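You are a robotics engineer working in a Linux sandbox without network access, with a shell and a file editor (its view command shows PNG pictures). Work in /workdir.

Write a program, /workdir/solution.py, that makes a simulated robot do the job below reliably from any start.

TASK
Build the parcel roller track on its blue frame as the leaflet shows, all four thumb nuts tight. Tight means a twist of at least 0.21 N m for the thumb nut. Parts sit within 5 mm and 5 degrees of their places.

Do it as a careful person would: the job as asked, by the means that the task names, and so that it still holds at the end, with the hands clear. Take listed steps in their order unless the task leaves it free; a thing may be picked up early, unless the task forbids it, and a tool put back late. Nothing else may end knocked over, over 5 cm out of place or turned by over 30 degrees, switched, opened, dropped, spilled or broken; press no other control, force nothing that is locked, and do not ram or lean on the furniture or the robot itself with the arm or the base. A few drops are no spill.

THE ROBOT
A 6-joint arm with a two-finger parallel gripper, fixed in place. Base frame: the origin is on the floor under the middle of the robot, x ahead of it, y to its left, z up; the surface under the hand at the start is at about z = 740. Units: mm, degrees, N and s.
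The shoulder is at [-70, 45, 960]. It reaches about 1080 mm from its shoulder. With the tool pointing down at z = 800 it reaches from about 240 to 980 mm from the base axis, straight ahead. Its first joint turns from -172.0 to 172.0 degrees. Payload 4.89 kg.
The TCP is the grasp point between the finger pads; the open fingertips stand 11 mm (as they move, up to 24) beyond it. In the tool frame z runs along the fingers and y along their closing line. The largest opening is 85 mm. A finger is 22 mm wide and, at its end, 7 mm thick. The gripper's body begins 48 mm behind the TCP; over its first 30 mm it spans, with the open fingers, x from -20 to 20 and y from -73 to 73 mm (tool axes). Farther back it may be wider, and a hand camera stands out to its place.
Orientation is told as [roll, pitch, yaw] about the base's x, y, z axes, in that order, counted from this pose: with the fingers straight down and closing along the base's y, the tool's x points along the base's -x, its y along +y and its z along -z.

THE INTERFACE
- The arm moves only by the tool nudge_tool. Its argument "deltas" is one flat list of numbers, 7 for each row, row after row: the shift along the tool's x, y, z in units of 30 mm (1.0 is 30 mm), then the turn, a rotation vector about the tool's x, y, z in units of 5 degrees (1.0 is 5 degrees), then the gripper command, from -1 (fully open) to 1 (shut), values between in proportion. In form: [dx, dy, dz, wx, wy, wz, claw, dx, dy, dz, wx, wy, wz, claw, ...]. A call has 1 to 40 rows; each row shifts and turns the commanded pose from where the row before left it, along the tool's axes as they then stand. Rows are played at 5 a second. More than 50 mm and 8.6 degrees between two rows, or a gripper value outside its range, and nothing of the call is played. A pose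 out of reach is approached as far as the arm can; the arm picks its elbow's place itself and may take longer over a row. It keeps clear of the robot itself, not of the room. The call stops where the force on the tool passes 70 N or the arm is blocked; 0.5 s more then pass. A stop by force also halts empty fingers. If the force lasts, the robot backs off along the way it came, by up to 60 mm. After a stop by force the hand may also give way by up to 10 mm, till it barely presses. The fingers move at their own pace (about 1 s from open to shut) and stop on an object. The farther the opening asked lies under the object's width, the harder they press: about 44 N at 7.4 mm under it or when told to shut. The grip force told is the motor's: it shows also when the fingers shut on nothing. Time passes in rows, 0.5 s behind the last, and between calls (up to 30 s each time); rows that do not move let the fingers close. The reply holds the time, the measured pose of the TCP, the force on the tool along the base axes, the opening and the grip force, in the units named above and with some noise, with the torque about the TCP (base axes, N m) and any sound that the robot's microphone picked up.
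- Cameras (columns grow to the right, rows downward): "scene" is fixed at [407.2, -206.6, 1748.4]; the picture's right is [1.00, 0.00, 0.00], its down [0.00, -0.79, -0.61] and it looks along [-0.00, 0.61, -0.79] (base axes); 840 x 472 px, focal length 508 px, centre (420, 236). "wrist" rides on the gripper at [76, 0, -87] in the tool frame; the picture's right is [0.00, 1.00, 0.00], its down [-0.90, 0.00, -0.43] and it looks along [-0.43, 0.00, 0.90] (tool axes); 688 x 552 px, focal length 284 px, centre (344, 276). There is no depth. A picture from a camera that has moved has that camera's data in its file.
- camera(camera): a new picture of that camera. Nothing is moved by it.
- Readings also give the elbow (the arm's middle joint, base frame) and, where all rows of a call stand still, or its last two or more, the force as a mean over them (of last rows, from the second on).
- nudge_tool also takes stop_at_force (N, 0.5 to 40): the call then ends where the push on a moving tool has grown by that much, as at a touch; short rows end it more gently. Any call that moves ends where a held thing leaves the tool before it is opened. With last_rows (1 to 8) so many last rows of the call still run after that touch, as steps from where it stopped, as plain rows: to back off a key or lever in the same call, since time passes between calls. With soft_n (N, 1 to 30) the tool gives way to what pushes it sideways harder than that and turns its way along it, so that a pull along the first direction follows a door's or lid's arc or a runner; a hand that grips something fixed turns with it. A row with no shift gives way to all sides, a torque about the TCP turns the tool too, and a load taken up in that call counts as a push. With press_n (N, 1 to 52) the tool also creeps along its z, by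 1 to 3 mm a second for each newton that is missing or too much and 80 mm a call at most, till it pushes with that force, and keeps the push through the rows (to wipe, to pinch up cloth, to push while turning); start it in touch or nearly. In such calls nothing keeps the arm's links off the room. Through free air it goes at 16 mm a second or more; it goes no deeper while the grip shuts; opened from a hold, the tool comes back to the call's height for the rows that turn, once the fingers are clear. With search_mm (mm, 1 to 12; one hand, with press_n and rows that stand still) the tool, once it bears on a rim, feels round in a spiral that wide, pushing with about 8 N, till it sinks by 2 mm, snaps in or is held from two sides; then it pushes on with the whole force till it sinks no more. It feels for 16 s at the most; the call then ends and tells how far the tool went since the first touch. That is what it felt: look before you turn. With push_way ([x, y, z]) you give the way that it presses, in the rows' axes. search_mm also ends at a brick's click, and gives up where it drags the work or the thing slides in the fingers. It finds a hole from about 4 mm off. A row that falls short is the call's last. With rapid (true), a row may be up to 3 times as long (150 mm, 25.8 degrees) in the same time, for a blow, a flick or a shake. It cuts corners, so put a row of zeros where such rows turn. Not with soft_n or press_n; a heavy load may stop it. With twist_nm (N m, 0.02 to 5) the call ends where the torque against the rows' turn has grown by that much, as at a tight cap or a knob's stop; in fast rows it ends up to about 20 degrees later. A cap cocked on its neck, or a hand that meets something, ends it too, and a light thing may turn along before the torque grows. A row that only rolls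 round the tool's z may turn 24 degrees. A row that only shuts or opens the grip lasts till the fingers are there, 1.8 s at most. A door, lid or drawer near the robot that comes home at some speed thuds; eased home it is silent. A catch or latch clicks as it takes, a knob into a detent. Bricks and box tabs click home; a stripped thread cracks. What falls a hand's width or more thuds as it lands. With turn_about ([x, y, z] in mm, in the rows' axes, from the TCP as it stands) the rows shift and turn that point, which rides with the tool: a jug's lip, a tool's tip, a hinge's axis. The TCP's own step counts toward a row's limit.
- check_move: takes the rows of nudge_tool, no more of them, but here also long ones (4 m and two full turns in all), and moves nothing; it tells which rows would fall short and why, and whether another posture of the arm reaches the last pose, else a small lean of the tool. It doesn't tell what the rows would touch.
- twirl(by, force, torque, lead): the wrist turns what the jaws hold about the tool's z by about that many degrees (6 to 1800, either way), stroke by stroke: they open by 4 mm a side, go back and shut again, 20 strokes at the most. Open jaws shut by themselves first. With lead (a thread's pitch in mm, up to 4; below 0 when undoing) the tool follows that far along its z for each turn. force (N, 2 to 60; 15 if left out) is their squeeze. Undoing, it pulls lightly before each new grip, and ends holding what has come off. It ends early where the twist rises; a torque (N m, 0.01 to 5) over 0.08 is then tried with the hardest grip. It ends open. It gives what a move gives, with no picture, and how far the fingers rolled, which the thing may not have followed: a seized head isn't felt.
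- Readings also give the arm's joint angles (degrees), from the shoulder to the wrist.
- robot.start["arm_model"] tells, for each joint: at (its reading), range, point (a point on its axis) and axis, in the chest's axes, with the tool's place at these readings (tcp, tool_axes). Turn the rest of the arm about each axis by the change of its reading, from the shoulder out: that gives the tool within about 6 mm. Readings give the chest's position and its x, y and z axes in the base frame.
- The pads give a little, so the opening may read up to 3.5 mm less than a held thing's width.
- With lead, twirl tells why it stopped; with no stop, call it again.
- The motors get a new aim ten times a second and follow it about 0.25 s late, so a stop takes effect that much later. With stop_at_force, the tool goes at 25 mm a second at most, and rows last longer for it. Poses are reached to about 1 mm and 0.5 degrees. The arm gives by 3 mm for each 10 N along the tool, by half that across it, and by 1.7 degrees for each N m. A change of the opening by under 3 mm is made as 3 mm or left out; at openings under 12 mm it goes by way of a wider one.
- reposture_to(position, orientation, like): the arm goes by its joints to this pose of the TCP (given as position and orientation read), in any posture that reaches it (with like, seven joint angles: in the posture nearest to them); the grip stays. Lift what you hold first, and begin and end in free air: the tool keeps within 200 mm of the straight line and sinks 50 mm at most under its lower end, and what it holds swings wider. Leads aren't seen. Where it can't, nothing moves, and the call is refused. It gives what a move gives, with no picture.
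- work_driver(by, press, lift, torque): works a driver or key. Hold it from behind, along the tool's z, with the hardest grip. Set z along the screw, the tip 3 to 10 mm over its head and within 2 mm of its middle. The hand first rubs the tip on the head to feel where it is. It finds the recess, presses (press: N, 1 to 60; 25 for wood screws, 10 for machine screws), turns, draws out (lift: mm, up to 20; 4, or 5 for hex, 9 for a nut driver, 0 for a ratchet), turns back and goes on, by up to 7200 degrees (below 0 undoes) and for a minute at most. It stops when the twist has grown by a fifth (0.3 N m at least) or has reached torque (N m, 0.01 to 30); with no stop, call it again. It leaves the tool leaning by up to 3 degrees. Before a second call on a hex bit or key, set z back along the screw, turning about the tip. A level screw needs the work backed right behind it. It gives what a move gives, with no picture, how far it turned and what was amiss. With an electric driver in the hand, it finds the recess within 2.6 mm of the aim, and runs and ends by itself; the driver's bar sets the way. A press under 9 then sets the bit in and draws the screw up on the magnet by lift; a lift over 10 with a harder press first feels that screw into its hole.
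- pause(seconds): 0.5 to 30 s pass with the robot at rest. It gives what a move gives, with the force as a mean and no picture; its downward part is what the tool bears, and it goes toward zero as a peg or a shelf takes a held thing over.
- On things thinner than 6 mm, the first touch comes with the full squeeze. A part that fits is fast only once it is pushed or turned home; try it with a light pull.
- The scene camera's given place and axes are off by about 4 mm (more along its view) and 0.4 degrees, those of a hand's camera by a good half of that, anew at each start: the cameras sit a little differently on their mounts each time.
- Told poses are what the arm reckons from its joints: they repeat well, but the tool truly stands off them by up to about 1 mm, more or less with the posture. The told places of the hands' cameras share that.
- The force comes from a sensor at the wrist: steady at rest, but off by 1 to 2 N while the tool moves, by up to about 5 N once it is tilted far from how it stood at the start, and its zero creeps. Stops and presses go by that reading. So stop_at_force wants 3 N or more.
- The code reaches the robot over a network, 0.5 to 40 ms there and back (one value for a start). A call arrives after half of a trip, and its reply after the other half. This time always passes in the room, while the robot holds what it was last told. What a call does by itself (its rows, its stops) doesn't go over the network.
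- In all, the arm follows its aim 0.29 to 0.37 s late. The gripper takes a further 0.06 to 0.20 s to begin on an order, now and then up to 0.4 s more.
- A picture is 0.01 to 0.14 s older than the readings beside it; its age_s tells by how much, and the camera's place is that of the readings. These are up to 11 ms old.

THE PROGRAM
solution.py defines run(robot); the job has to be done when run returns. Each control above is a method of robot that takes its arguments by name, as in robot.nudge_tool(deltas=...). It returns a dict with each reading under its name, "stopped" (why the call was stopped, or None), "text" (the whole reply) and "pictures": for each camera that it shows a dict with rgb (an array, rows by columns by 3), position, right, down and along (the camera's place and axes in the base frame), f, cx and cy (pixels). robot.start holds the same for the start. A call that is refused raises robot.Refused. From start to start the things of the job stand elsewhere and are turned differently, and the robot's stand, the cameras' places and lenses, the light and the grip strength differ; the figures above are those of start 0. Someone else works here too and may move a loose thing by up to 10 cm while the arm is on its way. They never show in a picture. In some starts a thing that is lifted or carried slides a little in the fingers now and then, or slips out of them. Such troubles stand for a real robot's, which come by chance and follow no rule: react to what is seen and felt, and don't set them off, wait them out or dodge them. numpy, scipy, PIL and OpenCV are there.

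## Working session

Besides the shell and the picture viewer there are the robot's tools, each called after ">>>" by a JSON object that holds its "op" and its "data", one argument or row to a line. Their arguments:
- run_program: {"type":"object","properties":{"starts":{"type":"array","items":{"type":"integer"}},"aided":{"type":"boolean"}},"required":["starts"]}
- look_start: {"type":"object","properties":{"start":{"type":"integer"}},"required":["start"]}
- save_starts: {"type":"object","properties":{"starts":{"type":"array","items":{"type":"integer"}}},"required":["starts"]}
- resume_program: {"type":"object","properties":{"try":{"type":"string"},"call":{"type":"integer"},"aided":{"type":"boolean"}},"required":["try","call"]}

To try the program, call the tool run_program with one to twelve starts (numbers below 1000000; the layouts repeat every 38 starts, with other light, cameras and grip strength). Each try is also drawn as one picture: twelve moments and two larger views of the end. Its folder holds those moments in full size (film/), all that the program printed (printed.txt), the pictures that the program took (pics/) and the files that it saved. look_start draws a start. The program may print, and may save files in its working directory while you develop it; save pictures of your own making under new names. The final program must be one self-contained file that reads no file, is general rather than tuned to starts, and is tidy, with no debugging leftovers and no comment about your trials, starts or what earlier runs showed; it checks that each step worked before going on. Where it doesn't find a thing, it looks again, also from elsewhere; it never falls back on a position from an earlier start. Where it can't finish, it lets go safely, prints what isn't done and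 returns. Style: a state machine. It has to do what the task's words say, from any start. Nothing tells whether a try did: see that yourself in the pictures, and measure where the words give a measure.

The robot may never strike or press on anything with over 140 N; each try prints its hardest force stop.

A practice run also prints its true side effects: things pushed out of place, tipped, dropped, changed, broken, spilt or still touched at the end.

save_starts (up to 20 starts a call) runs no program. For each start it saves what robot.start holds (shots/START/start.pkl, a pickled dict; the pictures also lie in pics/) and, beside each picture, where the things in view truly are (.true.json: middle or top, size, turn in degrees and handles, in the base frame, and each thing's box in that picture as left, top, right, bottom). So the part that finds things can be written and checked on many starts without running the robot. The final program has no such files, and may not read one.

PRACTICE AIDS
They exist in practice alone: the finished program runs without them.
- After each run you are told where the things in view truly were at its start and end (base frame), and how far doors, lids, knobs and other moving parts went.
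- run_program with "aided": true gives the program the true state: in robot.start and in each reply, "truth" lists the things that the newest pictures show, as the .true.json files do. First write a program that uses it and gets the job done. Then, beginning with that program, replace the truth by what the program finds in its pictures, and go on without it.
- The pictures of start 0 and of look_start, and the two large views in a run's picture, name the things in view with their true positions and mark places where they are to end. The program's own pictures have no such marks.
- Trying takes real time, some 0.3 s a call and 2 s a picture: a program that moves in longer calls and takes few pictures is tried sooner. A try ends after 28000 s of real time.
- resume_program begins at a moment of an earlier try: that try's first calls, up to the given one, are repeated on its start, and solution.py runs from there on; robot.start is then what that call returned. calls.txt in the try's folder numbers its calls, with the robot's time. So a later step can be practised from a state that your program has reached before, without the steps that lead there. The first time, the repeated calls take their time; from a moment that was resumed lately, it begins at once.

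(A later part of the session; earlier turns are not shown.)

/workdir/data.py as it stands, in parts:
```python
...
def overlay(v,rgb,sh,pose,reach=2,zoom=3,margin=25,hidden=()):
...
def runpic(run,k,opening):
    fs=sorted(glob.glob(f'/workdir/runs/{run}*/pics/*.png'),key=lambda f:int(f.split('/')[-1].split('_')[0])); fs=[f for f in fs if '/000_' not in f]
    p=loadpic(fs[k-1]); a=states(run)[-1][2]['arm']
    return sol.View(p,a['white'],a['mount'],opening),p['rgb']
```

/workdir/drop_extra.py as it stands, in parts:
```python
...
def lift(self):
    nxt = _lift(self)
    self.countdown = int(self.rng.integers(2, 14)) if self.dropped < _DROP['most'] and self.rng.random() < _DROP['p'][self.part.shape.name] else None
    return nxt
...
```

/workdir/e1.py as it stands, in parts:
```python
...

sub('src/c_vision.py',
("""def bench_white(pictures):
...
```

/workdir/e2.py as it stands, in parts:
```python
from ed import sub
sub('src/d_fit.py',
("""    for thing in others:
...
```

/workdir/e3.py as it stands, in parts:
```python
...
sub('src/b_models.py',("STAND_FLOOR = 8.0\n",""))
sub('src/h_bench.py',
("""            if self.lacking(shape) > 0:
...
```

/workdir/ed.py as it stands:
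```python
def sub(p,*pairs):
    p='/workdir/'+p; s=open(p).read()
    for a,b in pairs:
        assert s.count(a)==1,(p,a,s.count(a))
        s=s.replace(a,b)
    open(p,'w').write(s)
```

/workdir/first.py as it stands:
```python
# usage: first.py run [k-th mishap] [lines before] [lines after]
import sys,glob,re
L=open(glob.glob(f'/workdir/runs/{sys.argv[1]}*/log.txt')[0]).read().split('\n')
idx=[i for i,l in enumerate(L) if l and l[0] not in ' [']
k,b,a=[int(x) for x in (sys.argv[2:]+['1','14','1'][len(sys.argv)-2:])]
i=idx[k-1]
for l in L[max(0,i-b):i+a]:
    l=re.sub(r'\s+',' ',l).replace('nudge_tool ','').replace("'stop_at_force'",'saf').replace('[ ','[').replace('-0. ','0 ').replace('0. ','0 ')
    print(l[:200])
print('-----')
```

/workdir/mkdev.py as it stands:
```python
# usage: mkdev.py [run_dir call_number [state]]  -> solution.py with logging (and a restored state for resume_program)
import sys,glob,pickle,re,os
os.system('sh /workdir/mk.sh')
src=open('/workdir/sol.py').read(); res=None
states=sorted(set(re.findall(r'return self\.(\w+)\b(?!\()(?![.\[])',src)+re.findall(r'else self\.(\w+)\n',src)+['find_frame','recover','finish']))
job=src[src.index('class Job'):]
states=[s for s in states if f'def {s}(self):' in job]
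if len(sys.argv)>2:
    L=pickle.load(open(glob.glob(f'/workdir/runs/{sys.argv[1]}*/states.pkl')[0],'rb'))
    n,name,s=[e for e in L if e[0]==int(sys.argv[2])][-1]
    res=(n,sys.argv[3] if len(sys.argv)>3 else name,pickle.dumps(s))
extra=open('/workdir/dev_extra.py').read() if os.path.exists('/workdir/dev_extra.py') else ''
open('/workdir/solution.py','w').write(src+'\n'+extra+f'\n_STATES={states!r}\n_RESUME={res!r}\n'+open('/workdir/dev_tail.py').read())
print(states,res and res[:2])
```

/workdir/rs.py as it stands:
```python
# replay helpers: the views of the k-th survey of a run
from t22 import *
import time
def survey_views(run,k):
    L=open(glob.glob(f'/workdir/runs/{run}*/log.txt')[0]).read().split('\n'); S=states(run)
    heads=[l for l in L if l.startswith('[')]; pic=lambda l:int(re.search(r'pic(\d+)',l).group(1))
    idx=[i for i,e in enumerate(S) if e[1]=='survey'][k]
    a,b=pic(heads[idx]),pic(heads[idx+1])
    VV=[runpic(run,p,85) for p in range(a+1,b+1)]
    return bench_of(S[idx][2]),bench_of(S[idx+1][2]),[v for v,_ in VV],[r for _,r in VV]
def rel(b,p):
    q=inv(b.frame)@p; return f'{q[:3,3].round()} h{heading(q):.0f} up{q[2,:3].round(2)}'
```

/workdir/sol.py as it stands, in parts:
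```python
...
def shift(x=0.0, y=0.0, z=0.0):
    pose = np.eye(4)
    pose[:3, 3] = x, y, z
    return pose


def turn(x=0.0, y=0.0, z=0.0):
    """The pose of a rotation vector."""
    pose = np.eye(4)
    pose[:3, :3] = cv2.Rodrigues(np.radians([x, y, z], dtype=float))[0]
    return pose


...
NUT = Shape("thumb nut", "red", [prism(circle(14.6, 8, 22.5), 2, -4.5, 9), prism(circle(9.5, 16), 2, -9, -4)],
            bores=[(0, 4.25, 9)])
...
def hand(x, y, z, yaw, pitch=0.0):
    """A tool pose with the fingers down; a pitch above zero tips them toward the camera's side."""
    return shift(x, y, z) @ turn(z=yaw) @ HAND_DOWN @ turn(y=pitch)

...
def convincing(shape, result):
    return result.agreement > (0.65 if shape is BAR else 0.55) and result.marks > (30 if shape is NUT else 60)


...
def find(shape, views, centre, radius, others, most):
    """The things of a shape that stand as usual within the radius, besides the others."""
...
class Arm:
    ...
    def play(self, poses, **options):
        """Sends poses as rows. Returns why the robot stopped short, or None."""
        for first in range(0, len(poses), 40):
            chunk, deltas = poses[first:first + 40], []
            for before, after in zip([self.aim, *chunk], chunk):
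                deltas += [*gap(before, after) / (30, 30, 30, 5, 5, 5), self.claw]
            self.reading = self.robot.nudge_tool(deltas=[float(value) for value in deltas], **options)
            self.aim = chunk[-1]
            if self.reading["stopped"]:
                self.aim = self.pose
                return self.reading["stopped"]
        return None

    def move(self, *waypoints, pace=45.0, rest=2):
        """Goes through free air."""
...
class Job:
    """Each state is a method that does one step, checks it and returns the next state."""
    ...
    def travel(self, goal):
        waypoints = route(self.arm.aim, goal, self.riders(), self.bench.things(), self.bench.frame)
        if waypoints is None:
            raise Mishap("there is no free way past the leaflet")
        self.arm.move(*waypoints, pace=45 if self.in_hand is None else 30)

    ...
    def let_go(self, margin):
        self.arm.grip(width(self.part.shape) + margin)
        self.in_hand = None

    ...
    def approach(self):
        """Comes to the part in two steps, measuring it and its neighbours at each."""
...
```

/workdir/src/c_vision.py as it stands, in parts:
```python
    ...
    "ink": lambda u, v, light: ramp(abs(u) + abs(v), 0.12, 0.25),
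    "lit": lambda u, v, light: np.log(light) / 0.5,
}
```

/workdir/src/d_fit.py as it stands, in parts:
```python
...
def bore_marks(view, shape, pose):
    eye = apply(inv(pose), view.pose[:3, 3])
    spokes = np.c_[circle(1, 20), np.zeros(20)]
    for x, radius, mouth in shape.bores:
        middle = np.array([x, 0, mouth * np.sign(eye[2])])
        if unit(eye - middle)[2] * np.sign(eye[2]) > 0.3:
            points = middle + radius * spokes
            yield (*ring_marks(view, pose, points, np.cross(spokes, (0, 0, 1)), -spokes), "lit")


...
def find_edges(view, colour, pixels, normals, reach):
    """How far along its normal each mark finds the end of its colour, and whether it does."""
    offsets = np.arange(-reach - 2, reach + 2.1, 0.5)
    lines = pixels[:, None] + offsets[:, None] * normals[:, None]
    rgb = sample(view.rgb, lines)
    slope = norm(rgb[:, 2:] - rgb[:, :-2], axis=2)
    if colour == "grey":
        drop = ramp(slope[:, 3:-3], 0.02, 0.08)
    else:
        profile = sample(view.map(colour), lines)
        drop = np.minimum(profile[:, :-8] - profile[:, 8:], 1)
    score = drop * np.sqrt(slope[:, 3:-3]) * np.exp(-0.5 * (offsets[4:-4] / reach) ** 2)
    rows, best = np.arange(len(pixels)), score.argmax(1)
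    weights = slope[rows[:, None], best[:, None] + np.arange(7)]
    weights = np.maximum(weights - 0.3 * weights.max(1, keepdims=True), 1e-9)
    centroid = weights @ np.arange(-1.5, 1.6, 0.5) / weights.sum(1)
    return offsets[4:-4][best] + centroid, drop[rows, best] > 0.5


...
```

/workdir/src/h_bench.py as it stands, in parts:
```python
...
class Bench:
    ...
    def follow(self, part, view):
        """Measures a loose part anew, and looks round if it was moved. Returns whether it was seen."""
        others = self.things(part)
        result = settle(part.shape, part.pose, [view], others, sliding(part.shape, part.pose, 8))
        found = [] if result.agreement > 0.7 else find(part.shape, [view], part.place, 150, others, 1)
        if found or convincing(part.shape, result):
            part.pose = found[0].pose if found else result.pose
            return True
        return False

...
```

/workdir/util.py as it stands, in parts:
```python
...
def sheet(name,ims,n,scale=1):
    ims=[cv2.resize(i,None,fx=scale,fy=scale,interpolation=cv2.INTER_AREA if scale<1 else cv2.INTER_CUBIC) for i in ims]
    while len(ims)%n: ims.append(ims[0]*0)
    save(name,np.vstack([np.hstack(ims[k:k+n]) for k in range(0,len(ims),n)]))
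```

>>> {"op": "run_program", "data": {
  "starts": [6,9,10,13]
}}

```text
start 6: the program ran to its end; ended at 982 s after 617 calls; force stops 0; side effects: none; picture: runs/019_start6/film.png
truly, at the start (base frame, mm): steel roller middle [279.0, 925.0, 754.0], turned 78.0 degrees; steel roller middle [84.0, 632.0, 763.0], turned 43.0 degrees; steel roller middle [154.0, 698.0, 763.0], turned 43.0 degrees; brake roller middle [432.0, 468.0, 754.0], turned -105.0 degrees; steel roller middle [119.0, 665.0, 763.0], turned 43.0 degrees; steel roller middle [188.0, 730.0, 763.0], turned 43.0 degrees; brake roller middle [49.0, 599.0, 763.0], turned 43.0 degrees; guide bar middle [567.0, 322.0, 750.0], turned 46.0 degrees; guide bar middle [598.0, 293.0, 750.0], turned 45.0 degrees; end stop middle [727.0, 301.0, 790.0], turned -37.0 degrees; thumb nut middle [364.0, 266.0, 749.0], turned 19.0 degrees; thumb nut middle [855.0, 301.0, 749.0], turned 4.0 degrees; thumb nut middle [263.0, 436.0, 749.0], turned 20.0 degrees; thumb nut middle [566.0, 162.0, 749.0], turned 57.0 degrees; slotted block middle [727.0, 301.0, 755.0], turned -37.0 degrees
truly, at the end (base frame, mm): steel roller middle [465.0, 441.0, 775.0], turned 135.0 degrees; steel roller middle [302.0, 603.0, 775.0], turned -45.0 degrees; steel roller middle [367.0, 538.0, 775.0], turned -45.0 degrees; brake roller middle [399.0, 505.0, 775.0], turned 135.0 degrees; steel roller middle [335.0, 571.0, 775.0], turned -45.0 degrees; steel roller middle [432.0, 473.0, 775.0], turned -45.0 degrees; brake roller middle [497.0, 409.0, 775.0], turned -45.0 degrees; guide bar middle [462.0, 569.0, 795.0], turned 135.0 degrees; guide bar middle [338.0, 443.0, 795.0], turned 135.0 degrees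; end stop middle [522.0, 382.0, 794.0], turned 135.0 degrees; thumb nut middle [256.0, 525.0, 821.0], turned -53.0 degrees; thumb nut middle [543.0, 486.0, 821.0], turned 38.0 degrees; thumb nut middle [419.0, 362.0, 821.0], turned -142.0 degrees; thumb nut middle [380.0, 649.0, 821.0], turned 83.0 degrees; leaflet middle [665.0, 659.0, 873.0], turned -44.0 degrees; roller cradle middle [154.0, 698.0, 754.0], turned 43.0 degrees
lift: stopped in row 7: the held thing left the tool; the commanded pose is now th
The track is built and its four thumb nuts are tight.
END sim 982s real 915s cpu 132 calls 617 pics 211

start 9: the program ran to its end; ended at 1043 s after 605 calls; force stops 0; side effects: none; picture: runs/019_start9/film.png
truly, at the start (base frame, mm): steel roller middle [948.0, -253.0, 754.0], turned -25.0 degrees; steel roller middle [708.0, -26.0, 763.0], turned -51.0 degrees; steel roller middle [769.0, -100.0, 763.0], turned -51.0 degrees; brake roller middle [830.0, -174.0, 763.0], turned -51.0 degrees; steel roller middle [738.0, -63.0, 763.0], turned -51.0 degrees; steel roller middle [799.0, -137.0, 763.0], turned -51.0 degrees; brake roller middle [458.0, -216.0, 754.0], turned 108.0 degrees; guide bar middle [371.0, -514.0, 750.0], turned -49.0 degrees; guide bar middle [456.0, -696.0, 750.0], turned -37.0 degrees; end stop middle [284.0, -706.0, 790.0], turned -123.0 degrees; thumb nut middle [456.0, -419.0, 749.0], turned 79.0 degrees; thumb nut middle [352.0, -329.0, 749.0], turned -46.0 degrees; thumb nut middle [187.0, -468.0, 749.0], turned -103.0 degrees; thumb nut middle [314.0, -364.0, 749.0], turned 104.0 degrees
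truly, at the end (base frame, mm): steel roller middle [476.0, -430.0, 775.0], turned 45.0 degrees; steel roller middle [639.0, -267.0, 775.0], turned 45.0 degrees; steel roller middle [573.0, -332.0, 775.0], turned -135.0 degrees; brake roller middle [541.0, -364.0, 775.0], turned -135.0 degrees; steel roller middle [606.0, -299.0, 775.0], turned -135.0 degrees; steel roller middle [508.0, -397.0, 775.0], turned -135.0 degrees; brake roller middle [443.0, -462.0, 775.0], turned 45.0 degrees; guide bar middle [604.0, -427.0, 795.0], turned 45.0 degrees; guide bar middle [478.0, -302.0, 795.0], turned 45.0 degrees; end stop middle [416.0, -487.0, 794.0], turned 45.0 degrees; thumb nut middle [684.0, -345.0, 821.0], turned -7.0 degrees; thumb nut middle [397.0, -383.0, 821.0], turned -98.0 degrees; thumb nut middle [522.0, -508.0, 821.0], turned -142.0 degrees; thumb nut middle [560.0, -221.0, 821.0], turned 82.0 degrees; leaflet middle [738.0, -565.0, 873.0], turned -134.0 degrees; roller cradle middle [769.0, -100.0, 754.0], turned -51.0 degrees
The track is built and its four thumb nuts are tight.
END sim 1043s real 975s cpu 181 calls 605 pics 209

start 10: the program ran to its end; ended at 665 s after 384 calls; force stops 0; side effects: none; picture: runs/019_start10/film.png
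truly, at the start (base frame, mm): steel roller middle [314.0, 765.0, 759.0], turned -36.0 degrees; steel roller middle [114.0, 634.0, 763.0], turned 41.0 degrees; steel roller middle [160.0, 410.0, 754.0], turned -126.0 degrees; brake roller middle [264.0, 820.0, 759.0], turned 132.0 degrees; steel roller middle [150.0, 665.0, 763.0], turned 41.0 degrees; steel roller middle [298.0, 447.0, 754.0], turned -172.0 degrees; brake roller middle [78.0, 602.0, 763.0], turned 41.0 degrees; guide bar middle [542.0, 231.0, 750.0], turned 48.0 degrees; guide bar middle [562.0, 187.0, 750.0], turned 45.0 degrees; end stop middle [601.0, 124.0, 790.0], turned -50.0 degrees; thumb nut middle [376.0, 148.0, 749.0], turned 146.0 degrees; thumb nut middle [539.0, 12.0, 749.0], turned 145.0 degrees; thumb nut middle [675.0, 61.0, 749.0], turned -158.0 degrees; thumb nut middle [509.0, 61.0, 749.0], turned 41.0 degrees; leaflet middle [605.0, 602.0, 873.0], turned -51.0 degrees; slotted block middle [601.0, 124.0, 755.0], turned -50.0 degrees
truly, at the end (base frame, mm): steel roller middle [266.0, 498.0, 775.0], turned -45.0 degrees; steel roller middle [299.0, 464.0, 775.0], turned -45.0 degrees; steel roller middle [429.0, 334.0, 775.0], turned 135.0 degrees; brake roller middle [461.0, 302.0, 775.0], turned -45.0 degrees; steel roller middle [331.0, 431.0, 775.0], turned 135.0 degrees; steel roller middle [397.0, 368.0, 775.0], turned 135.0 degrees; brake roller middle [365.0, 399.0, 775.0], turned 135.0 degrees; guide bar middle [433.0, 449.0, 796.0], turned 75.0 degrees; guide bar middle [562.0, 187.0, 750.0], turned 45.0 degrees; end stop middle [601.0, 124.0, 790.0], turned -50.0 degrees; thumb nut middle [376.0, 148.0, 749.0], turned 146.0 degrees; thumb nut middle [539.0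, 12.0, 749.0], turned 145.0 degrees; thumb nut middle [675.0, 61.0, 749.0], turned -158.0 degrees; thumb nut middle [509.0, 61.0, 749.0], turned 41.0 degrees; leaflet middle [607.0, 603.0, 873.0], turned -51.0 degrees; roller cradle middle [186.0, 697.0, 754.0], turned 41.0 degrees
approach: the guide bar isn't where it was
approach: the guide bar isn't where it was
approach: the guide bar isn't where it was
Not fitted: guide bar, guide bar, thumb nut, thumb nut, thumb nut, thumb nut, end stop
END sim 665s real 675s cpu 142 calls 384 pics 144

start 13: the program ran to its end; ended at 1049 s after 625 calls; force stops 0; side effects: none; picture: runs/019_start13/film.png
truly, at the start (base frame, mm): steel roller middle [313.0, 912.0, 754.0], turned 31.0 degrees; steel roller middle [266.0, 418.0, 754.0], turned -137.0 degrees; steel roller middle [163.0, 703.0, 763.0], turned 42.0 degrees; brake roller middle [234.0, 767.0, 763.0], turned 42.0 degrees; steel roller middle [409.0, 489.0, 754.0], turned 177.0 degrees; steel roller middle [199.0, 735.0, 763.0], turned 42.0 degrees; brake roller middle [57.0, 607.0, 763.0], turned 42.0 degrees; guide bar middle [612.0, 311.0, 750.0], turned 43.0 degrees; guide bar middle [632.0, 267.0, 750.0], turned 45.0 degrees; end stop middle [679.0, 161.0, 790.0], turned -59.0 degrees; thumb nut middle [526.0, 430.0, 749.0], turned -155.0 degrees; thumb nut middle [408.0, 262.0, 749.0], turned 124.0 degrees; thumb nut middle [590.0, 81.0, 749.0], turned 179.0 degrees; thumb nut middle [486.0, 134.0, 749.0], turned 72.0 degrees; slotted block middle [679.0, 161.0, 755.0], turned -59.0 degrees
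truly, at the end (base frame, mm): steel roller middle [500.0, 405.0, 775.0], turned -45.0 degrees; steel roller middle [467.0, 438.0, 775.0], turned 135.0 degrees; steel roller middle [337.0, 568.0, 775.0], turned -45.0 degrees; brake roller middle [533.0, 373.0, 775.0], turned 135.0 degrees; steel roller middle [402.0, 503.0, 775.0], turned 135.0 degrees; steel roller middle [369.0, 535.0, 775.0], turned -45.0 degrees; brake roller middle [435.0, 470.0, 775.0], turned -45.0 degrees; guide bar middle [497.0, 533.0, 795.0], turned 135.0 degrees; guide bar middle [373.0, 408.0, 795.0], turned 135.0 degrees; end stop middle [558.0, 346.0, 794.0], turned -45.0 degrees; thumb nut middle [454.0, 327.0, 821.0], turned 78.0 degrees; thumb nut middle [578.0, 451.0, 821.0], turned 128.0 degrees; thumb nut middle [291.0, 489.0, 821.0], turned 127.0 degrees; thumb nut middle [416.0, 614.0, 821.0], turned 128.0 degrees; leaflet middle [691.0, 640.0, 873.0], turned -48.0 degrees; roller cradle middle [163.0, 703.0, 754.0], turned 42.0 degrees
The track is built and its four thumb nuts are tight.
END sim 1049s real 967s cpu 148 calls 625 pics 212
```

```bash
cd /workdir && for s in 6 9 10 13; do echo == $s; grep -h "fallen" runs/019_start$s/log.txt | tr -s ' ' | cut -c1-100; done; python3 first.py 019_start10 7 8 14 | cut -c1-150
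```

```text
== 6
 fallen brake roller [-177. -131. 29.] 128 up [0.21 0.02 0.98] agree 0.97
 fallen guide bar [242. -8. 11.] 92 up [-0. 0. 1.] agree 0.95
 fallen guide bar [280. -11. 11.] 94 up [0. 0. 1.] agree 0.99
 fallen thumb nut [140. 193. 13.] -29 up [-0.59 0.53 0.6 ] agree 0.94
 fallen thumb nut [ 98. 163. 9.] -178 up [-0. 0. 1.] agree 0.97
 fallen thumb nut [ 88. -172. 9.] 55 up [-0. -0. 1.] agree 0.96
 fallen thumb nut [ 95. -95. 74.] 43 up [0. 0. 1.] agree 0.75
== 9
 fallen thumb nut [ 61. -139. 9.] 144 up [-0.05 0.02 1. ] agree 0.78
 fallen steel roller [-209. -64. 14.] -74 up [0. 0. 1.] agree 0.91
 fallen steel roller [-208. 15. 38.] -55 up [-0.05 -0. 1. ] agree 0.92
 fallen steel roller [-328. 197. 14.] -168 up [0. 0. 1.] agree 0.96
 fallen guide bar [151. -7. 57.] 169 up [0.23 0.03 0.97] agree 0.98
 fallen thumb nut [225. -49. 10.] 109 up [-0. 0. 1.] agree 0.80
 fallen thumb nut [ 63. -135. 10.] 115 up [ 0. -0. 1.] agree 0.82
 fallen thumb nut [ 110. -139. 10.] 154 up [-0. 0. 1.] agree 0.74
== 10
 fallen brake roller [-30. 5. 45.] 110 up [0.05 0. 1. ] agree 0.92
 fallen brake roller [ 28. 173. 15.] 143 up [0. 0. 1.] agree 0.86
 fallen steel roller [-208. 6. 15.] 87 up [0. 0. 1.] agree 0.88
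 fallen guide bar [14. 84. 56.] 120 up [-0.05 0.99 0.11] agree 0.96
== 13
 fallen thumb nut [93. 37. 9.] 40 up [0. 0. 1.] agree 0.93
 fallen brake roller [-144. 39. 29.] 151 up [0.22 0. 0.98] agree 0.99
 fallen steel roller [-40. 129. 14.] -175 up [0. 0. 1.] agree 0.93
 fallen steel roller [-361. 221. 14.] 162 up [0. 0. 1.] agree 0.91
 fallen guide bar [292. -6. 10.] 93 up [ 0. -0. 1.] agree 0.96
 fallen guide bar [201. 37. 45.] 114 up [ 0.22 -0. 0.97] agree 0.96
 fallen thumb nut [ 123. -199. 9.] 58 up [ 0. -0. 1.] agree 0.93
 fallen thumb nut [ 117. -164. 9.] 59 up [-0. 0. 1.] agree 0.91
 fallen thumb nut [ 303. -152. 9.] 40 up [ 0. -0. 1.] agree 0.99
 follow guide bar False [0 0 0 0 0 -0.] agree 0.50/208
approach: the guide bar isn't where it was
[622s #354 pic130 cpu140] recover guide bar [14. 84. 56.]
[623s #355 pic130 cpu140] survey guide bar [14. 84. 56.]
[655s #377 pic141 cpu141] choose guide bar [14. 84. 56.]
[655s #377 pic141 cpu141] approach guide bar [14. 84. 56.]
 follow guide bar True [-0.4 0.04 0.03 0 -0.03 -0.01] agree 1.00/256
 follow guide bar False [0 0 0 0 0 -0.] agree 0.50/208
approach: the guide bar isn't where it was
[662s #381 pic143 cpu142] recover guide bar [14. 83. 56.]
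[662s #381 pic143 cpu142] finish guide bar [14. 83. 56.]
Not fitted: guide bar, guide bar, thumb nut, thumb nut, thumb nut, thumb nut, end stop
END sim 665s real 675s cpu 142 calls 384 pics 144

-----
```

View /workdir/runs/019_start10/film.png

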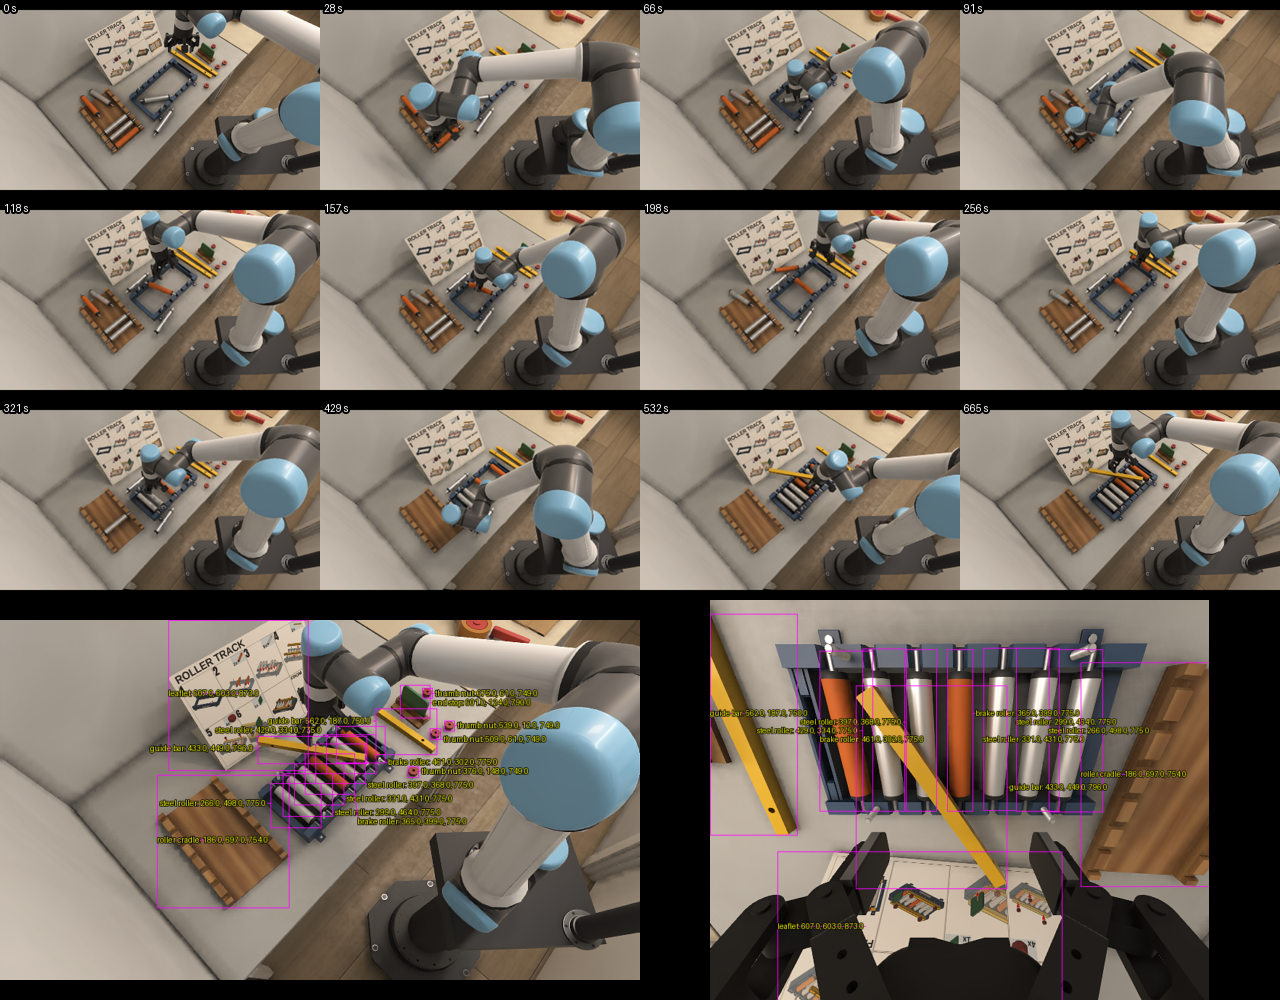

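```bash
cd /workdir && python3 - <<'EOF'
from ed import sub
sub('src/h_bench.py',("""        found = [] if result.agreement > 0.7 else find(part.shape, [view], part.place, 150, others, 1)
        if found or convincing(part.shape, result):
""","""        sure = result.marks > 25 and (result.agreement > 0.7 or result.share > 0.95)
        found = [] if sure or part.fallen else find(part.shape, [view], part.place, 150, others, 1)
        if sure or found or convincing(part.shape, result):
"""))
EOF
python3 mkdev.py 019_start10 377 choose
```

```text
['approach', 'calibrate', 'carry', 'check', 'choose', 'find_frame', 'finish', 'lift', 'park', 'recover', 'set_in', 'start_thread', 'survey', 'take', 'tighten'] (377, 'choose')
```

>>> {"op": "resume_program", "data": {
  "try": "019_start10",
  "call": 377
}}

```text
start 10: the program ran to its end; ended at 1214 s after 343 calls; force stops 0; side effects: none; picture: runs/020_start10/film.png
truly, at the start (base frame, mm): steel roller middle [314.0, 765.0, 759.0], turned -36.0 degrees; steel roller middle [114.0, 634.0, 763.0], turned 41.0 degrees; steel roller middle [160.0, 410.0, 754.0], turned -126.0 degrees; brake roller middle [264.0, 820.0, 759.0], turned 132.0 degrees; steel roller middle [150.0, 665.0, 763.0], turned 41.0 degrees; steel roller middle [298.0, 447.0, 754.0], turned -172.0 degrees; brake roller middle [78.0, 602.0, 763.0], turned 41.0 degrees; guide bar middle [542.0, 231.0, 750.0], turned 48.0 degrees; guide bar middle [562.0, 187.0, 750.0], turned 45.0 degrees; end stop middle [601.0, 124.0, 790.0], turned -50.0 degrees; thumb nut middle [376.0, 148.0, 749.0], turned 146.0 degrees; thumb nut middle [539.0, 12.0, 749.0], turned 145.0 degrees; thumb nut middle [675.0, 61.0, 749.0],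 turned -158.0 degrees; thumb nut middle [509.0, 61.0, 749.0], turned 41.0 degrees; leaflet middle [605.0, 602.0, 873.0], turned -51.0 degrees; slotted block middle [601.0, 124.0, 755.0], turned -50.0 degrees
truly, at the end (base frame, mm): steel roller middle [266.0, 498.0, 775.0], turned -45.0 degrees; steel roller middle [299.0, 464.0, 775.0], turned -45.0 degrees; steel roller middle [429.0, 334.0, 775.0], turned 135.0 degrees; brake roller middle [461.0, 302.0, 775.0], turned -45.0 degrees; steel roller middle [331.0, 431.0, 775.0], turned 135.0 degrees; steel roller middle [397.0, 368.0, 775.0], turned 135.0 degrees; brake roller middle [365.0, 399.0, 775.0], turned 135.0 degrees; guide bar middle [426.0, 462.0, 795.0], turned -45.0 degrees; guide bar middle [302.0, 338.0, 795.0], turned 135.0 degrees; end stop middle [487.0, 275.0, 794.0], turned 135.0 degrees; thumb nut middle [508.0, 380.0, 821.0], turned -8.0 degrees; thumb nut middle [345.0, 543.0, 821.0], turned -142.0 degrees; thumb nut middle [221.0, 419.0, 821.0], turned 128.0 degrees; thumb nut middle [383.0, 256.0, 821.0], turned -53.0 degrees; leaflet middle [607.0, 603.0, 873.0], turned -51.0 degrees; roller cradle middle [186.0, 697.0, 754.0], turned 41.0 degrees
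The track is built and its four thumb nuts are tight.
END sim 1214s real 453s cpu 68 calls 720 pics 112
```

```bash
cd /workdir && cat > lg.py <<'EOF'
# usage: lg.py run first_line_pattern n_lines
import sys,glob,re
L=open(glob.glob(f'/workdir/runs/{sys.argv[1]}*/log.txt')[0]).read().split('\n')
i=next(i for i,l in enumerate(L) if re.search(sys.argv[2],l))
for l in L[i:i+int(sys.argv[3])]:
    l=re.sub(r'\s+',' ',l).replace('nudge_tool ','').replace("'stop_at_force'",'saf').replace('[ ','[').replace('-0. ','0 ').replace('0. ','0 ')
    l=re.sub(r' T=\[.*?\]','',l); l=re.sub(r' before \[.*?\]','',l); l=re.sub(r' cpu\d+','',l)
    print(l[:150])
EOF
python3 lg.py 020 . 22; grep -h "fallen" runs/020*/log.txt | tr -s ' ' | cut -c1-100;  python3 lg.py 019_start6 "fallen thumb" 22
```

```text
[0s #378 pic0] choose guide bar [14. 84. 56.]
[0s #378 pic0] approach guide bar [14. 84. 56.]
 follow guide bar True [-0.13 0.04 -0.02 0 -0.03 -0.01] agree 1.00/258
 follow guide bar True [0 0.02 -0.11 0 0.01 -0.02] agree 0.50/208
[662s #382 pic2] take guide bar [14. 84. 56.]
 #384 {saf: 8} rows=9 z=822.8 F=[0.6, 0.3, 0.4] w=32.4 
 feel touch=False left=-0.3 after [0.03 -0.37 0.36 0.09 -0.11 0.09]
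[668s #386 pic2] lift guide bar [14. 84. 56.]
 #387 {saf: 20} rows=8 z=857.3 F=[1.0, 0.5, -2.2] w=19.9 
 feel touch=False left=-0.8 after [-0.67 -0.39 0.78 0.07 -0.09 0.07]
[671s #388 pic2] park guide bar [14. 84. 56.]
park: the arm stopped on its way: DROP: the held thing left the tool
[675s #389 pic2] recover guide bar [14. 84. 56.]
[676s #390 pic2] survey guide bar [14. 84. 56.]
 review guide bar [-0.02 0 0.21 0 -0.22 0 ] agree 0.03 0.02/945
 fallen guide bar [5. 44. 58.] 84 up [-0.03 0.23 0.97] agree 0.97
[708s #412 pic13] choose guide bar [14. 84. 56.]
[708s #412 pic13] approach guide bar [5. 44. 58.]
 follow guide bar True [-0.26 0.07 0.1 0 0.14 0.03] agree 1.00/312
 follow guide bar True [0.07 -0.05 0.39 0 0.13 -0.01] agree 1.00/219
[731s #416 pic15] take guide bar [5. 44. 59.]
 #418 {saf: 8} rows=9 z=819.9 F=[-0.2, 0.4, 0.7] w=31.7 
 fallen guide bar [ 5. 44. 58.] 84 up [-0.03 0.23 0.97] agree 0.97
 fallen thumb nut [ 310. -110. 10.] 64 up [-0. 0. 1.] agree 0.87
 fallen thumb nut [404. -5. 13.] 41 up [-0.58 0.44 0.69] agree 0.84
 fallen thumb nut [352. 70. 10.] -105 up [-0. -0. 1.] agree 0.88
 fallen thumb nut [ 325. -134. 10.] 34 up [-0. -0. 1.] agree 0.96
 fallen thumb nut [140 193. 13.] -29 up [-0.59 0.53 0.6 ] agree 0.94
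[608s #380 pic137] choose thumb nut [466. 179. 45.]
[608s #380 pic137] approach thumb nut [140 193. 13.]
 follow thumb nut True [0.13 -0.4 2.22 -4.86 -4.79 2.18] agree 0.98/62
 follow thumb nut True [-0.16 0.16 0.79 1.1 0.29 -0.97] agree 0.95/62
[622s #384 pic139] take thumb nut [140 191. 15.]
 #386 {saf: 8} rows=9 z=776.6 F=[-0.5, -0.8, -0.8] w=39.2 
 feel touch=False left=0.2 after [-0.4 -0.42 -0.06 0.21 -0.03 -0.06]
[628s #388 pic139] lift thumb nut [140 191. 15.]
 #389 {saf: 20} rows=8 z=811.2 F=[-0.5, -1.1, -1.2] w=26.8 
 feel touch=False left=-0.3 after [0.38 -0.11 0.16 0.17 -0.02 -0.05]
 pic140 in hand NOT SEEN
[632s #391 pic140] park thumb nut [140 191. 15.]
 #394 {saf: 4} rows=7 z=772.4 F=[-2.0, -0.7, -2.0] w=26.8 stopped in row 7: touch
 feel touch=True left=5.3 after [2.29 0.36 -4.79 -0.24 -0.05 0.09]
[643s #396 pic140] choose thumb nut [180 140 10.]
[643s #396 pic140] approach thumb nut [360 -125. 10.]
 follow thumb nut True [0.18 -0.34 0 0 0 -1.47] agree 0.95/62
 follow thumb nut True [-0.03 0.1 0.01 0 0 -1.4 ] agree 0.94/62
[648s #400 pic142] take thumb nut [361. -125. 10.]
 #402 {saf: 8} rows=9 z=767.4 F=[-0.4, -0.2, -0.7] w=40.0 
 feel touch=False left=-0.4 after [0.48 0.24 0.45 -0.15 -0.07 -0.2 ]
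```

```bash
cd /workdir && cat > t27.py <<'EOF'
from rs import *
S=states('019_start6'); ims=[]
for n,nm,s in S:
    if n==391: ih=s['in_hand']
for p,w in (138,85),(139,39),(140,27):
    v,rgb=runpic('019_start6',p,w); ims.append(cv2.resize(rgb[200:500,200:490],None,fx=1.6,fy=1.6))
ims.append(overlay(v,rgb,NUT,v.tool@ih,zoom=3))
print(ih.round(2))
sheet('s.png',pad(ims,470,480),4)
EOF
python3 t27.py; python3 lg.py 019_start6 "#396 pic140. choose" 400 | grep -A8 "thumb nut \[180 140" | head -30
sed -i "s/^_DROP = .*/_DROP = dict(p={'brake roller': .5, 'steel roller': .4, 'guide bar': .7, 'thumb nut': .7, 'end stop': 0}, most=globals().get('_MOST', 1))/" drop_extra.py
(echo "_MOST = 0"; cat drop_extra.py; echo "
_ch = Job.choose
def choose(self): return self.finish if len(self.bench.fitted) >= 9 else _ch(self)
Job.choose = choose") > dev_extra.py; python3 mkdev.py 017_start147 265
```

```text
[[-0.87 -0.    0.5   0.35]
 [-0.    1.   -0.    0.  ]
 [-0.5  -0.   -0.87 23.05]
 [ 0.    0.    0.    1.  ]]
['approach', 'calibrate', 'carry', 'check', 'choose', 'find_frame', 'finish', 'lift', 'park', 'recover', 'set_in', 'start_thread', 'survey', 'take', 'tighten'] (265, 'survey')Traceback (most recent call last):
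  File "/workdir/lg.py", line 4, in <module>
    i=next(i for i,l in enumerate(L) if re.search(sys.argv[2],l))
StopIteration
```

View /workdir/v/s.png

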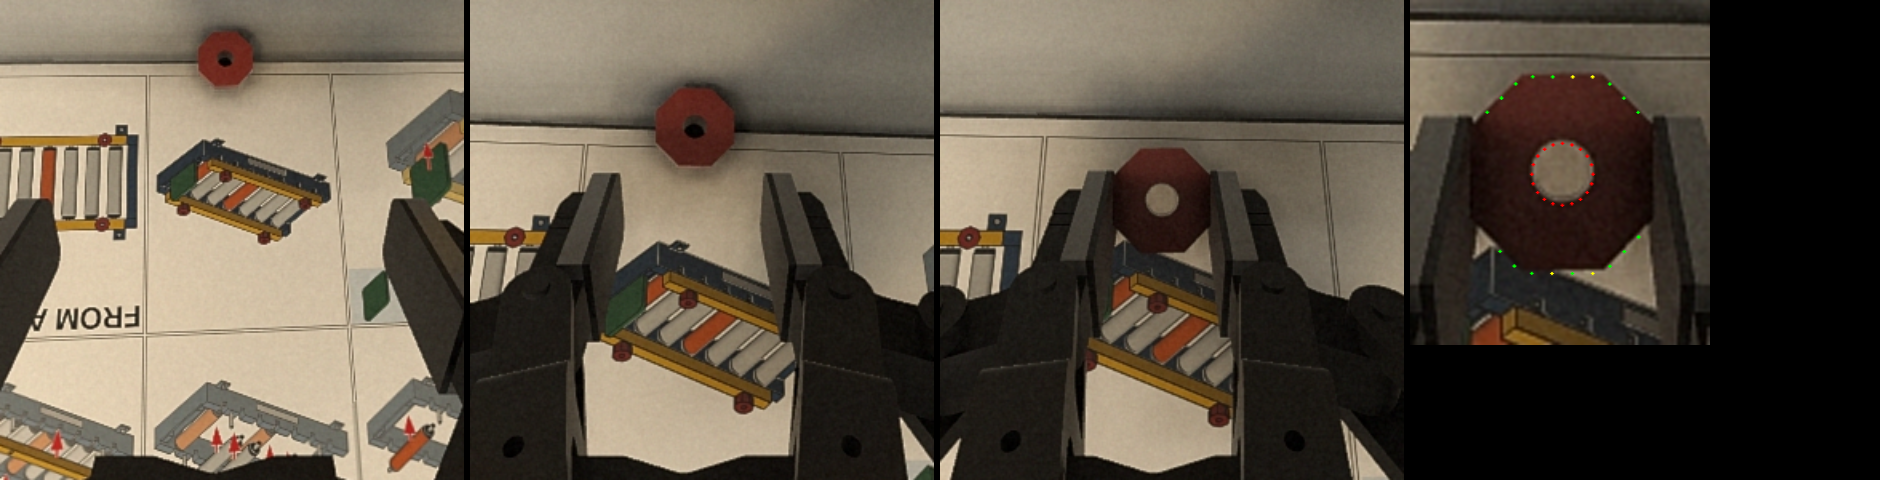

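>>> {"op": "resume_program", "data": {
  "try": "017_start147",
  "call": 265
}}

```text
start 147: the program ran to its end; ended at 561 s after 83 calls; force stops 0; side effects: none; picture: runs/021_start147/film.png
truly, at the start (base frame, mm): steel roller middle [640.0, 216.0, 754.0], turned -170.0 degrees; steel roller middle [471.0, 532.0, 763.0], turned 8.0 degrees; steel roller middle [565.0, 546.0, 763.0], turned 8.0 degrees; brake roller middle [868.0, 604.0, 754.0], turned 51.0 degrees; steel roller middle [518.0, 539.0, 763.0], turned 8.0 degrees; steel roller middle [612.0, 553.0, 763.0], turned 8.0 degrees; brake roller middle [423.0, 525.0, 763.0], turned 8.0 degrees; guide bar middle [666.0, -9.0, 750.0], turned -3.0 degrees; guide bar middle [622.0, -74.0, 750.0], turned 6.0 degrees; end stop middle [745.0, -149.0, 790.0], turned -90.0 degrees; thumb nut middle [579.0, -169.0, 749.0], turned -11.0 degrees; thumb nut middle [543.0, -245.0, 749.0], turned 41.0 degrees; thumb nut middle [530.0, 100.0, 749.0], turned -57.0 degrees; thumb nut middle [423.0, -130.0, 749.0], turned 67.0 degrees; roller cradle middle [565.0, 546.0, 754.0], turned 8.0 degrees
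truly, at the end (base frame, mm): steel roller middle [590.0, 271.0, 775.0], turned -90.0 degrees; steel roller middle [590.0, 363.0, 775.0], turned -90.0 degrees; steel roller middle [590.0, 179.0, 775.0], turned -90.0 degrees; brake roller middle [591.0, 87.0, 775.0], turned 90.0 degrees; steel roller middle [590.0, 317.0, 775.0], turned -90.0 degrees; steel roller middle [590.0, 133.0, 775.0], turned -90.0 degrees; brake roller middle [590.0, 225.0, 775.0], turned -90.0 degrees; guide bar middle [679.0, 224.0, 795.0], turned 90.0 degrees; guide bar middle [502.0, 225.0, 795.0], turned 90.0 degrees; end stop middle [745.0, -149.0, 790.0], turned -90.0 degrees; thumb nut middle [579.0, -169.0, 749.0], turned -11.0 degrees; thumb nut middle [543.0, -245.0, 749.0], turned 41.0 degrees; thumb nut middle [451.0, 125.0, 749.0], turned -58.0 degrees; thumb nut middle [423.0, -130.0, 749.0], turned 67.0 degrees; leaflet middle [901.0, 251.0, 873.0], turned -80.0 degrees; roller cradle middle [565.0, 546.0, 754.0], turned 8.0 degrees
Not fitted: thumb nut, thumb nut, thumb nut, thumb nut, end stop
END sim 561s real 135s cpu 27 calls 348 pics 31
```

```bash
cd /workdir && python3 lg.py 021 fallen 32 | grep -v "feel touch=False\|saf: 20\|saf: 8"; python3 - <<'EOF'
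from ed import sub
sub('src/d_fit.py',("""        drop = np.minimum(profile[:, :-8] - profile[:, 8:], 1)
""","""        drop = np.clip(profile[:, :-8] - profile[:, 8:], -1, 1)
        drop = np.maximum(drop, -0.8 * drop) if colour == "bore" else drop
"""),('-spokes), "lit")','-spokes), "bore")'))
sub('src/c_vision.py',("""    "lit": lambda u, v, light: np.log(light) / 0.5,
""","""    "lit": lambda u, v, light: np.log(light) / 0.5,
    "bore": lambda u, v, light: np.log(light) / 0.5,
"""))
EOF
(echo "_MOST = 0"; cat drop_extra.py; cat <<'EOF'
# toss every nut from a tilted hand first
_ch = Job.choose
def choose(self):
    b, a = self.bench, self.arm
    if not hasattr(self, 'tossed'):
        self.tossed = True
        for k, self.part in enumerate([p for p in b.loose if p.shape is NUT]):
            self.seat = self.grasp = None
            st = self.approach()
            st(); self.lift()
            spot = [(300, -120), (380, -40), (300, 60), (400, 160)][k]
            tool = b.frame @ hand(*spot, 75, 90, [60, -62, 70, -50][k])
            if k == 2: tool = tool @ turn(z=0)
            self.travel(shift(z=80) @ b.frame @ hand(*spot, 75, 90)); a.move(shift(z=60) @ tool, shift(z=[0, -10, 20, 30][k]) @ tool); self.let_go(20); a.move(shift(z=100) @ tool, shift(z=100) @ b.frame @ hand(*spot, 75, 90))
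        b.fallen.add(NUT); return self.survey
    return self.finish if len(b.fitted) >= 13 else _ch(self)
Job.choose = choose
EOF
) > dev_extra.py; grep -n "choose" runs/013_start8/log.txt | tail -3; python3 mkdev.py 013_start8 208 choose
```

```text
 fallen guide bar [316. 31. 11.] 97 up [0 1. -0.] agree 0.92
[444s #288 pic11] choose guide bar [299. 32. 45.]
[444s #288 pic11] approach guide bar [316. 31. 11.]
 follow guide bar True [-1.39 0 0.62 0 -0.05 0 ] agree 1.00/258
 follow guide bar True [0 -0.01 -0.14 0 0.01 0 ] agree 0.50/200
[470s #292 pic13] take guide bar [317. 29. 11.]
[476s #296 pic13] lift guide bar [317. 29. 11.]
[479s #298 pic13] park guide bar [317. 29. 11.]
 #301 {saf: 4} rows=7 z=769.0 F=[0.9, -1.0, 1.0] w=20.0 stopped in row 7: touch
 feel touch=True left=1.6 after [-0.07 -1.83 -0.09 0.33 0.06 0.07]
[492s #304 pic13] survey guide bar [300 160 11.]
[524s #326 pic24] choose guide bar [295. 161. 11.]
[524s #326 pic24] approach guide bar [295. 161. 11.]
 follow guide bar True [0.35 -0.32 -0.04 0 -0.01 -0.02] agree 0.85/312
 follow guide bar True [0.04 0.25 -0.01 0 0 0.01] agree 1.00/210
[533s #330 pic26] take guide bar [295. 161. 11.]
[539s #334 pic26] lift guide bar [295. 161. 11.]
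 pic27 in hand True [0.22 -0.06 -0.34 0 -0.3 -0.13] agree 1.00/116 w=20.0 F=[-0.1, -0.3, -0.8]
[543s #337 pic27] carry guide bar [295. 161. 45.]
[547s #338 pic27] set_in guide bar [295. 161. 45.]
 pic28 in hand True [-0.01 0.03 -0.08 0 0.03 0 ] agree 1.00/115 w=20.0 F=[0.7, -0.7, -1.0]
 pic29 in hand True [0 -0.01 -0.06 0 0.03 -0.01] agree 1.00/115 w=20.0 F=[-0.1, -0.2, -1.1]
 #343 {saf: 6} rows=13 z=816.3 F=[-0.1, 0.6, 2.6] w=20.0 
112:[248s #168 pic52 cpu21] choose steel roller [92. -0. 57.]
130:[278s #190 pic58 cpu22] choose guide bar [ 0. 89. 97.]
144:[308s #208 pic63 cpu22] choose guide bar [ -0. -87.  95.]
['approach', 'calibrate', 'carry', 'check', 'choose', 'find_frame', 'finish', 'lift', 'park', 'recover', 'set_in', 'start_thread', 'survey', 'take', 'tighten'] (208, 'choose')
```

>>> {"op": "resume_program", "data": {
  "try": "013_start8",
  "call": 208
}}

```text
start 8: the program ran to its end; ended at 654 s after 240 calls; force stops 1, the hardest at 74 N; side effects: none; picture: runs/022_start8/film.png
truly, at the start (base frame, mm): steel roller middle [802.0, -379.0, 754.0], turned 121.0 degrees; steel roller middle [462.0, -91.0, 754.0], turned 138.0 degrees; steel roller middle [622.0, -198.0, 763.0], turned -45.0 degrees; brake roller middle [690.0, -266.0, 763.0], turned -45.0 degrees; steel roller middle [472.0, -379.0, 759.0], turned 110.0 degrees; steel roller middle [656.0, -232.0, 763.0], turned -45.0 degrees; brake roller middle [521.0, -97.0, 763.0], turned -45.0 degrees; guide bar middle [247.0, -591.0, 750.0], turned 127.0 degrees; guide bar middle [187.0, -633.0, 750.0], turned -45.0 degrees; end stop middle [167.0, -725.0, 790.0], turned -107.0 degrees; thumb nut middle [-17.0, -628.0, 749.0], turned 124.0 degrees; thumb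 nut middle [231.0, -817.0, 749.0], turned -169.0 degrees; thumb nut middle [53.0, -654.0, 749.0], turned 162.0 degrees; thumb nut middle [19.0, -539.0, 749.0], turned 98.0 degrees; leaflet middle [600.0, -677.0, 873.0], turned -124.0 degrees
truly, at the end (base frame, mm): steel roller middle [497.0, -337.0, 775.0], turned 45.0 degrees; steel roller middle [337.0, -502.0, 775.0], turned 45.0 degrees; steel roller middle [464.0, -370.0, 775.0], turned -135.0 degrees; brake roller middle [400.0, -435.0, 775.0], turned -135.0 degrees; steel roller middle [368.0, -468.0, 775.0], turned 45.0 degrees; steel roller middle [433.0, -402.0, 775.0], turned -135.0 degrees; brake roller middle [304.0, -534.0, 775.0], turned -135.0 degrees; guide bar middle [338.0, -373.0, 795.0], turned -135.0 degrees; guide bar middle [462.0, -497.0, 795.0], turned 45.0 degrees; end stop middle [167.0, -725.0, 790.0], turned -107.0 degrees; thumb nut middle [380.0, -578.0, 821.0], turned 128.0 degrees; thumb nut middle [231.0, -817.0, 749.0], turned -169.0 degrees; thumb nut middle [543.0, -416.0, 821.0], turned -52.0 degrees; thumb nut middle [19.0, -539.0, 749.0], turned 98.0 degrees; leaflet middle [600.0, -677.0, 873.0], turned -124.0 degrees; roller cradle middle [622.0, -198.0, 754.0], turned -45.0 degrees
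choose: the fingers closed to 0 mm on the thumb nut
survey: stopped in row 13: the force on the tool passed its limit at 74 N (the rea
take: the fingers closed to 0 mm on the thumb nut
take: the fingers closed to 0 mm on the thumb nut
take: the fingers closed to 0 mm on the thumb nut
take: the fingers closed to 0 mm on the thumb nut
Not fitted: thumb nut, thumb nut, end stop
END sim 654s real 237s cpu 16 calls 448 pics 81
```

```bash
cd /workdir && python3 lg.py 022 . 34
```

```text
[0s #209 pic0] choose thumb nut [400 -90 10.]
[0s #209 pic0] approach thumb nut [400 -90 10.]
 follow thumb nut True [0.29 -0.22 0 0 0 -0.62] agree 1.00/62
 follow thumb nut True [0.3 0.15 0.01 0 0 -1.05] agree 0.98/62
[313s #213 pic2] take thumb nut [399. -90 10.]
 #215 {saf: 8} rows=9 z=767.0 F=[-0.1, 0.2, 0.2] w=39.3 
 feel touch=False left=-1.0 after [-0.15 0.02 0.98 -0.09 0.16 0.01]
[319s #217 pic2] lift thumb nut [399. -90 10.]
 #218 {saf: 20} rows=8 z=802.8 F=[-0.3, -0.1, -0.3] w=26.7 
 feel touch=False left=-0.0 after [0.66 0.29 0.01 -0.07 0.13 0.01]
 pic3 in hand True [-0.13 0 -0.19 0 -0.02 0 ] agree 1.00/40 w=26.7 F=[-0.3, -0.1, -0.4]
[335s #224 pic3] approach thumb nut [343. -196. 10.]
 follow thumb nut True [-0.06 0.54 0 0 0 1.19] agree 1.00/62
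 follow thumb nut False [0 0 0 0 0 0.] agree 0.00/66
 follow thumb nut True [-0.27 0.36 0 0 0 -0.51] agree 0.98/62
[338s #228 pic5] take thumb nut [342. -197. 10.]
 #230 {saf: 8} rows=15 z=839.9 F=[-0.3, -0.5, -0.7] w=38.7 out of reach, approached as far as the arm can: row 1 (row 1: the arm would meet the robot'
 feel touch=False left=71.5 after [0.55 0.71 -71.46 -0.05 0.03 -0.15]
choose: the fingers closed to 0 mm on the thumb nut
[342s #232 pic5] recover thumb nut [342. -197. 10.]
[345s #234 pic5] survey thumb nut [342. -197. 10.]
 review thumb nut [0 0 0 0 0 0.] agree 0.00 0.00/62
 fallen thumb nut [434. -129. 14.] -56 up [1. 0 0.] agree 0.98
[377s #256 pic16] choose thumb nut [343. -196. 10.]
[377s #256 pic16] approach thumb nut [434. -129. 14.]
 follow thumb nut True [0 0.24 0.14 0.36 0 0 ] agree 0.82/40
 follow thumb nut True [0 -0.49 -0.11 -0.08 0 0 ] agree 0.91/43
[384s #260 pic18] take thumb nut [433. -129. 14.]
 #262 {saf: 8} rows=9 z=769.5 F=[-1.8, 0.2, 0.6] w=39.3 
 feel touch=False left=-0.2 after [-0.27 0.07 0.05 0.1 -0.03 0.08]
[390s #264 pic18] lift thumb nut [433. -129. 14.]
 #265 {saf: 20} rows=8 z=803.7 F=[-1.9, 0.0, 0.1] w=26.7 
 feel touch=False left=-1.0 after [-0.68 0.54 0.72 -0.02 -0.02 0.06]
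[394s #266 pic18] park thumb nut [433. -129. 14.]
```

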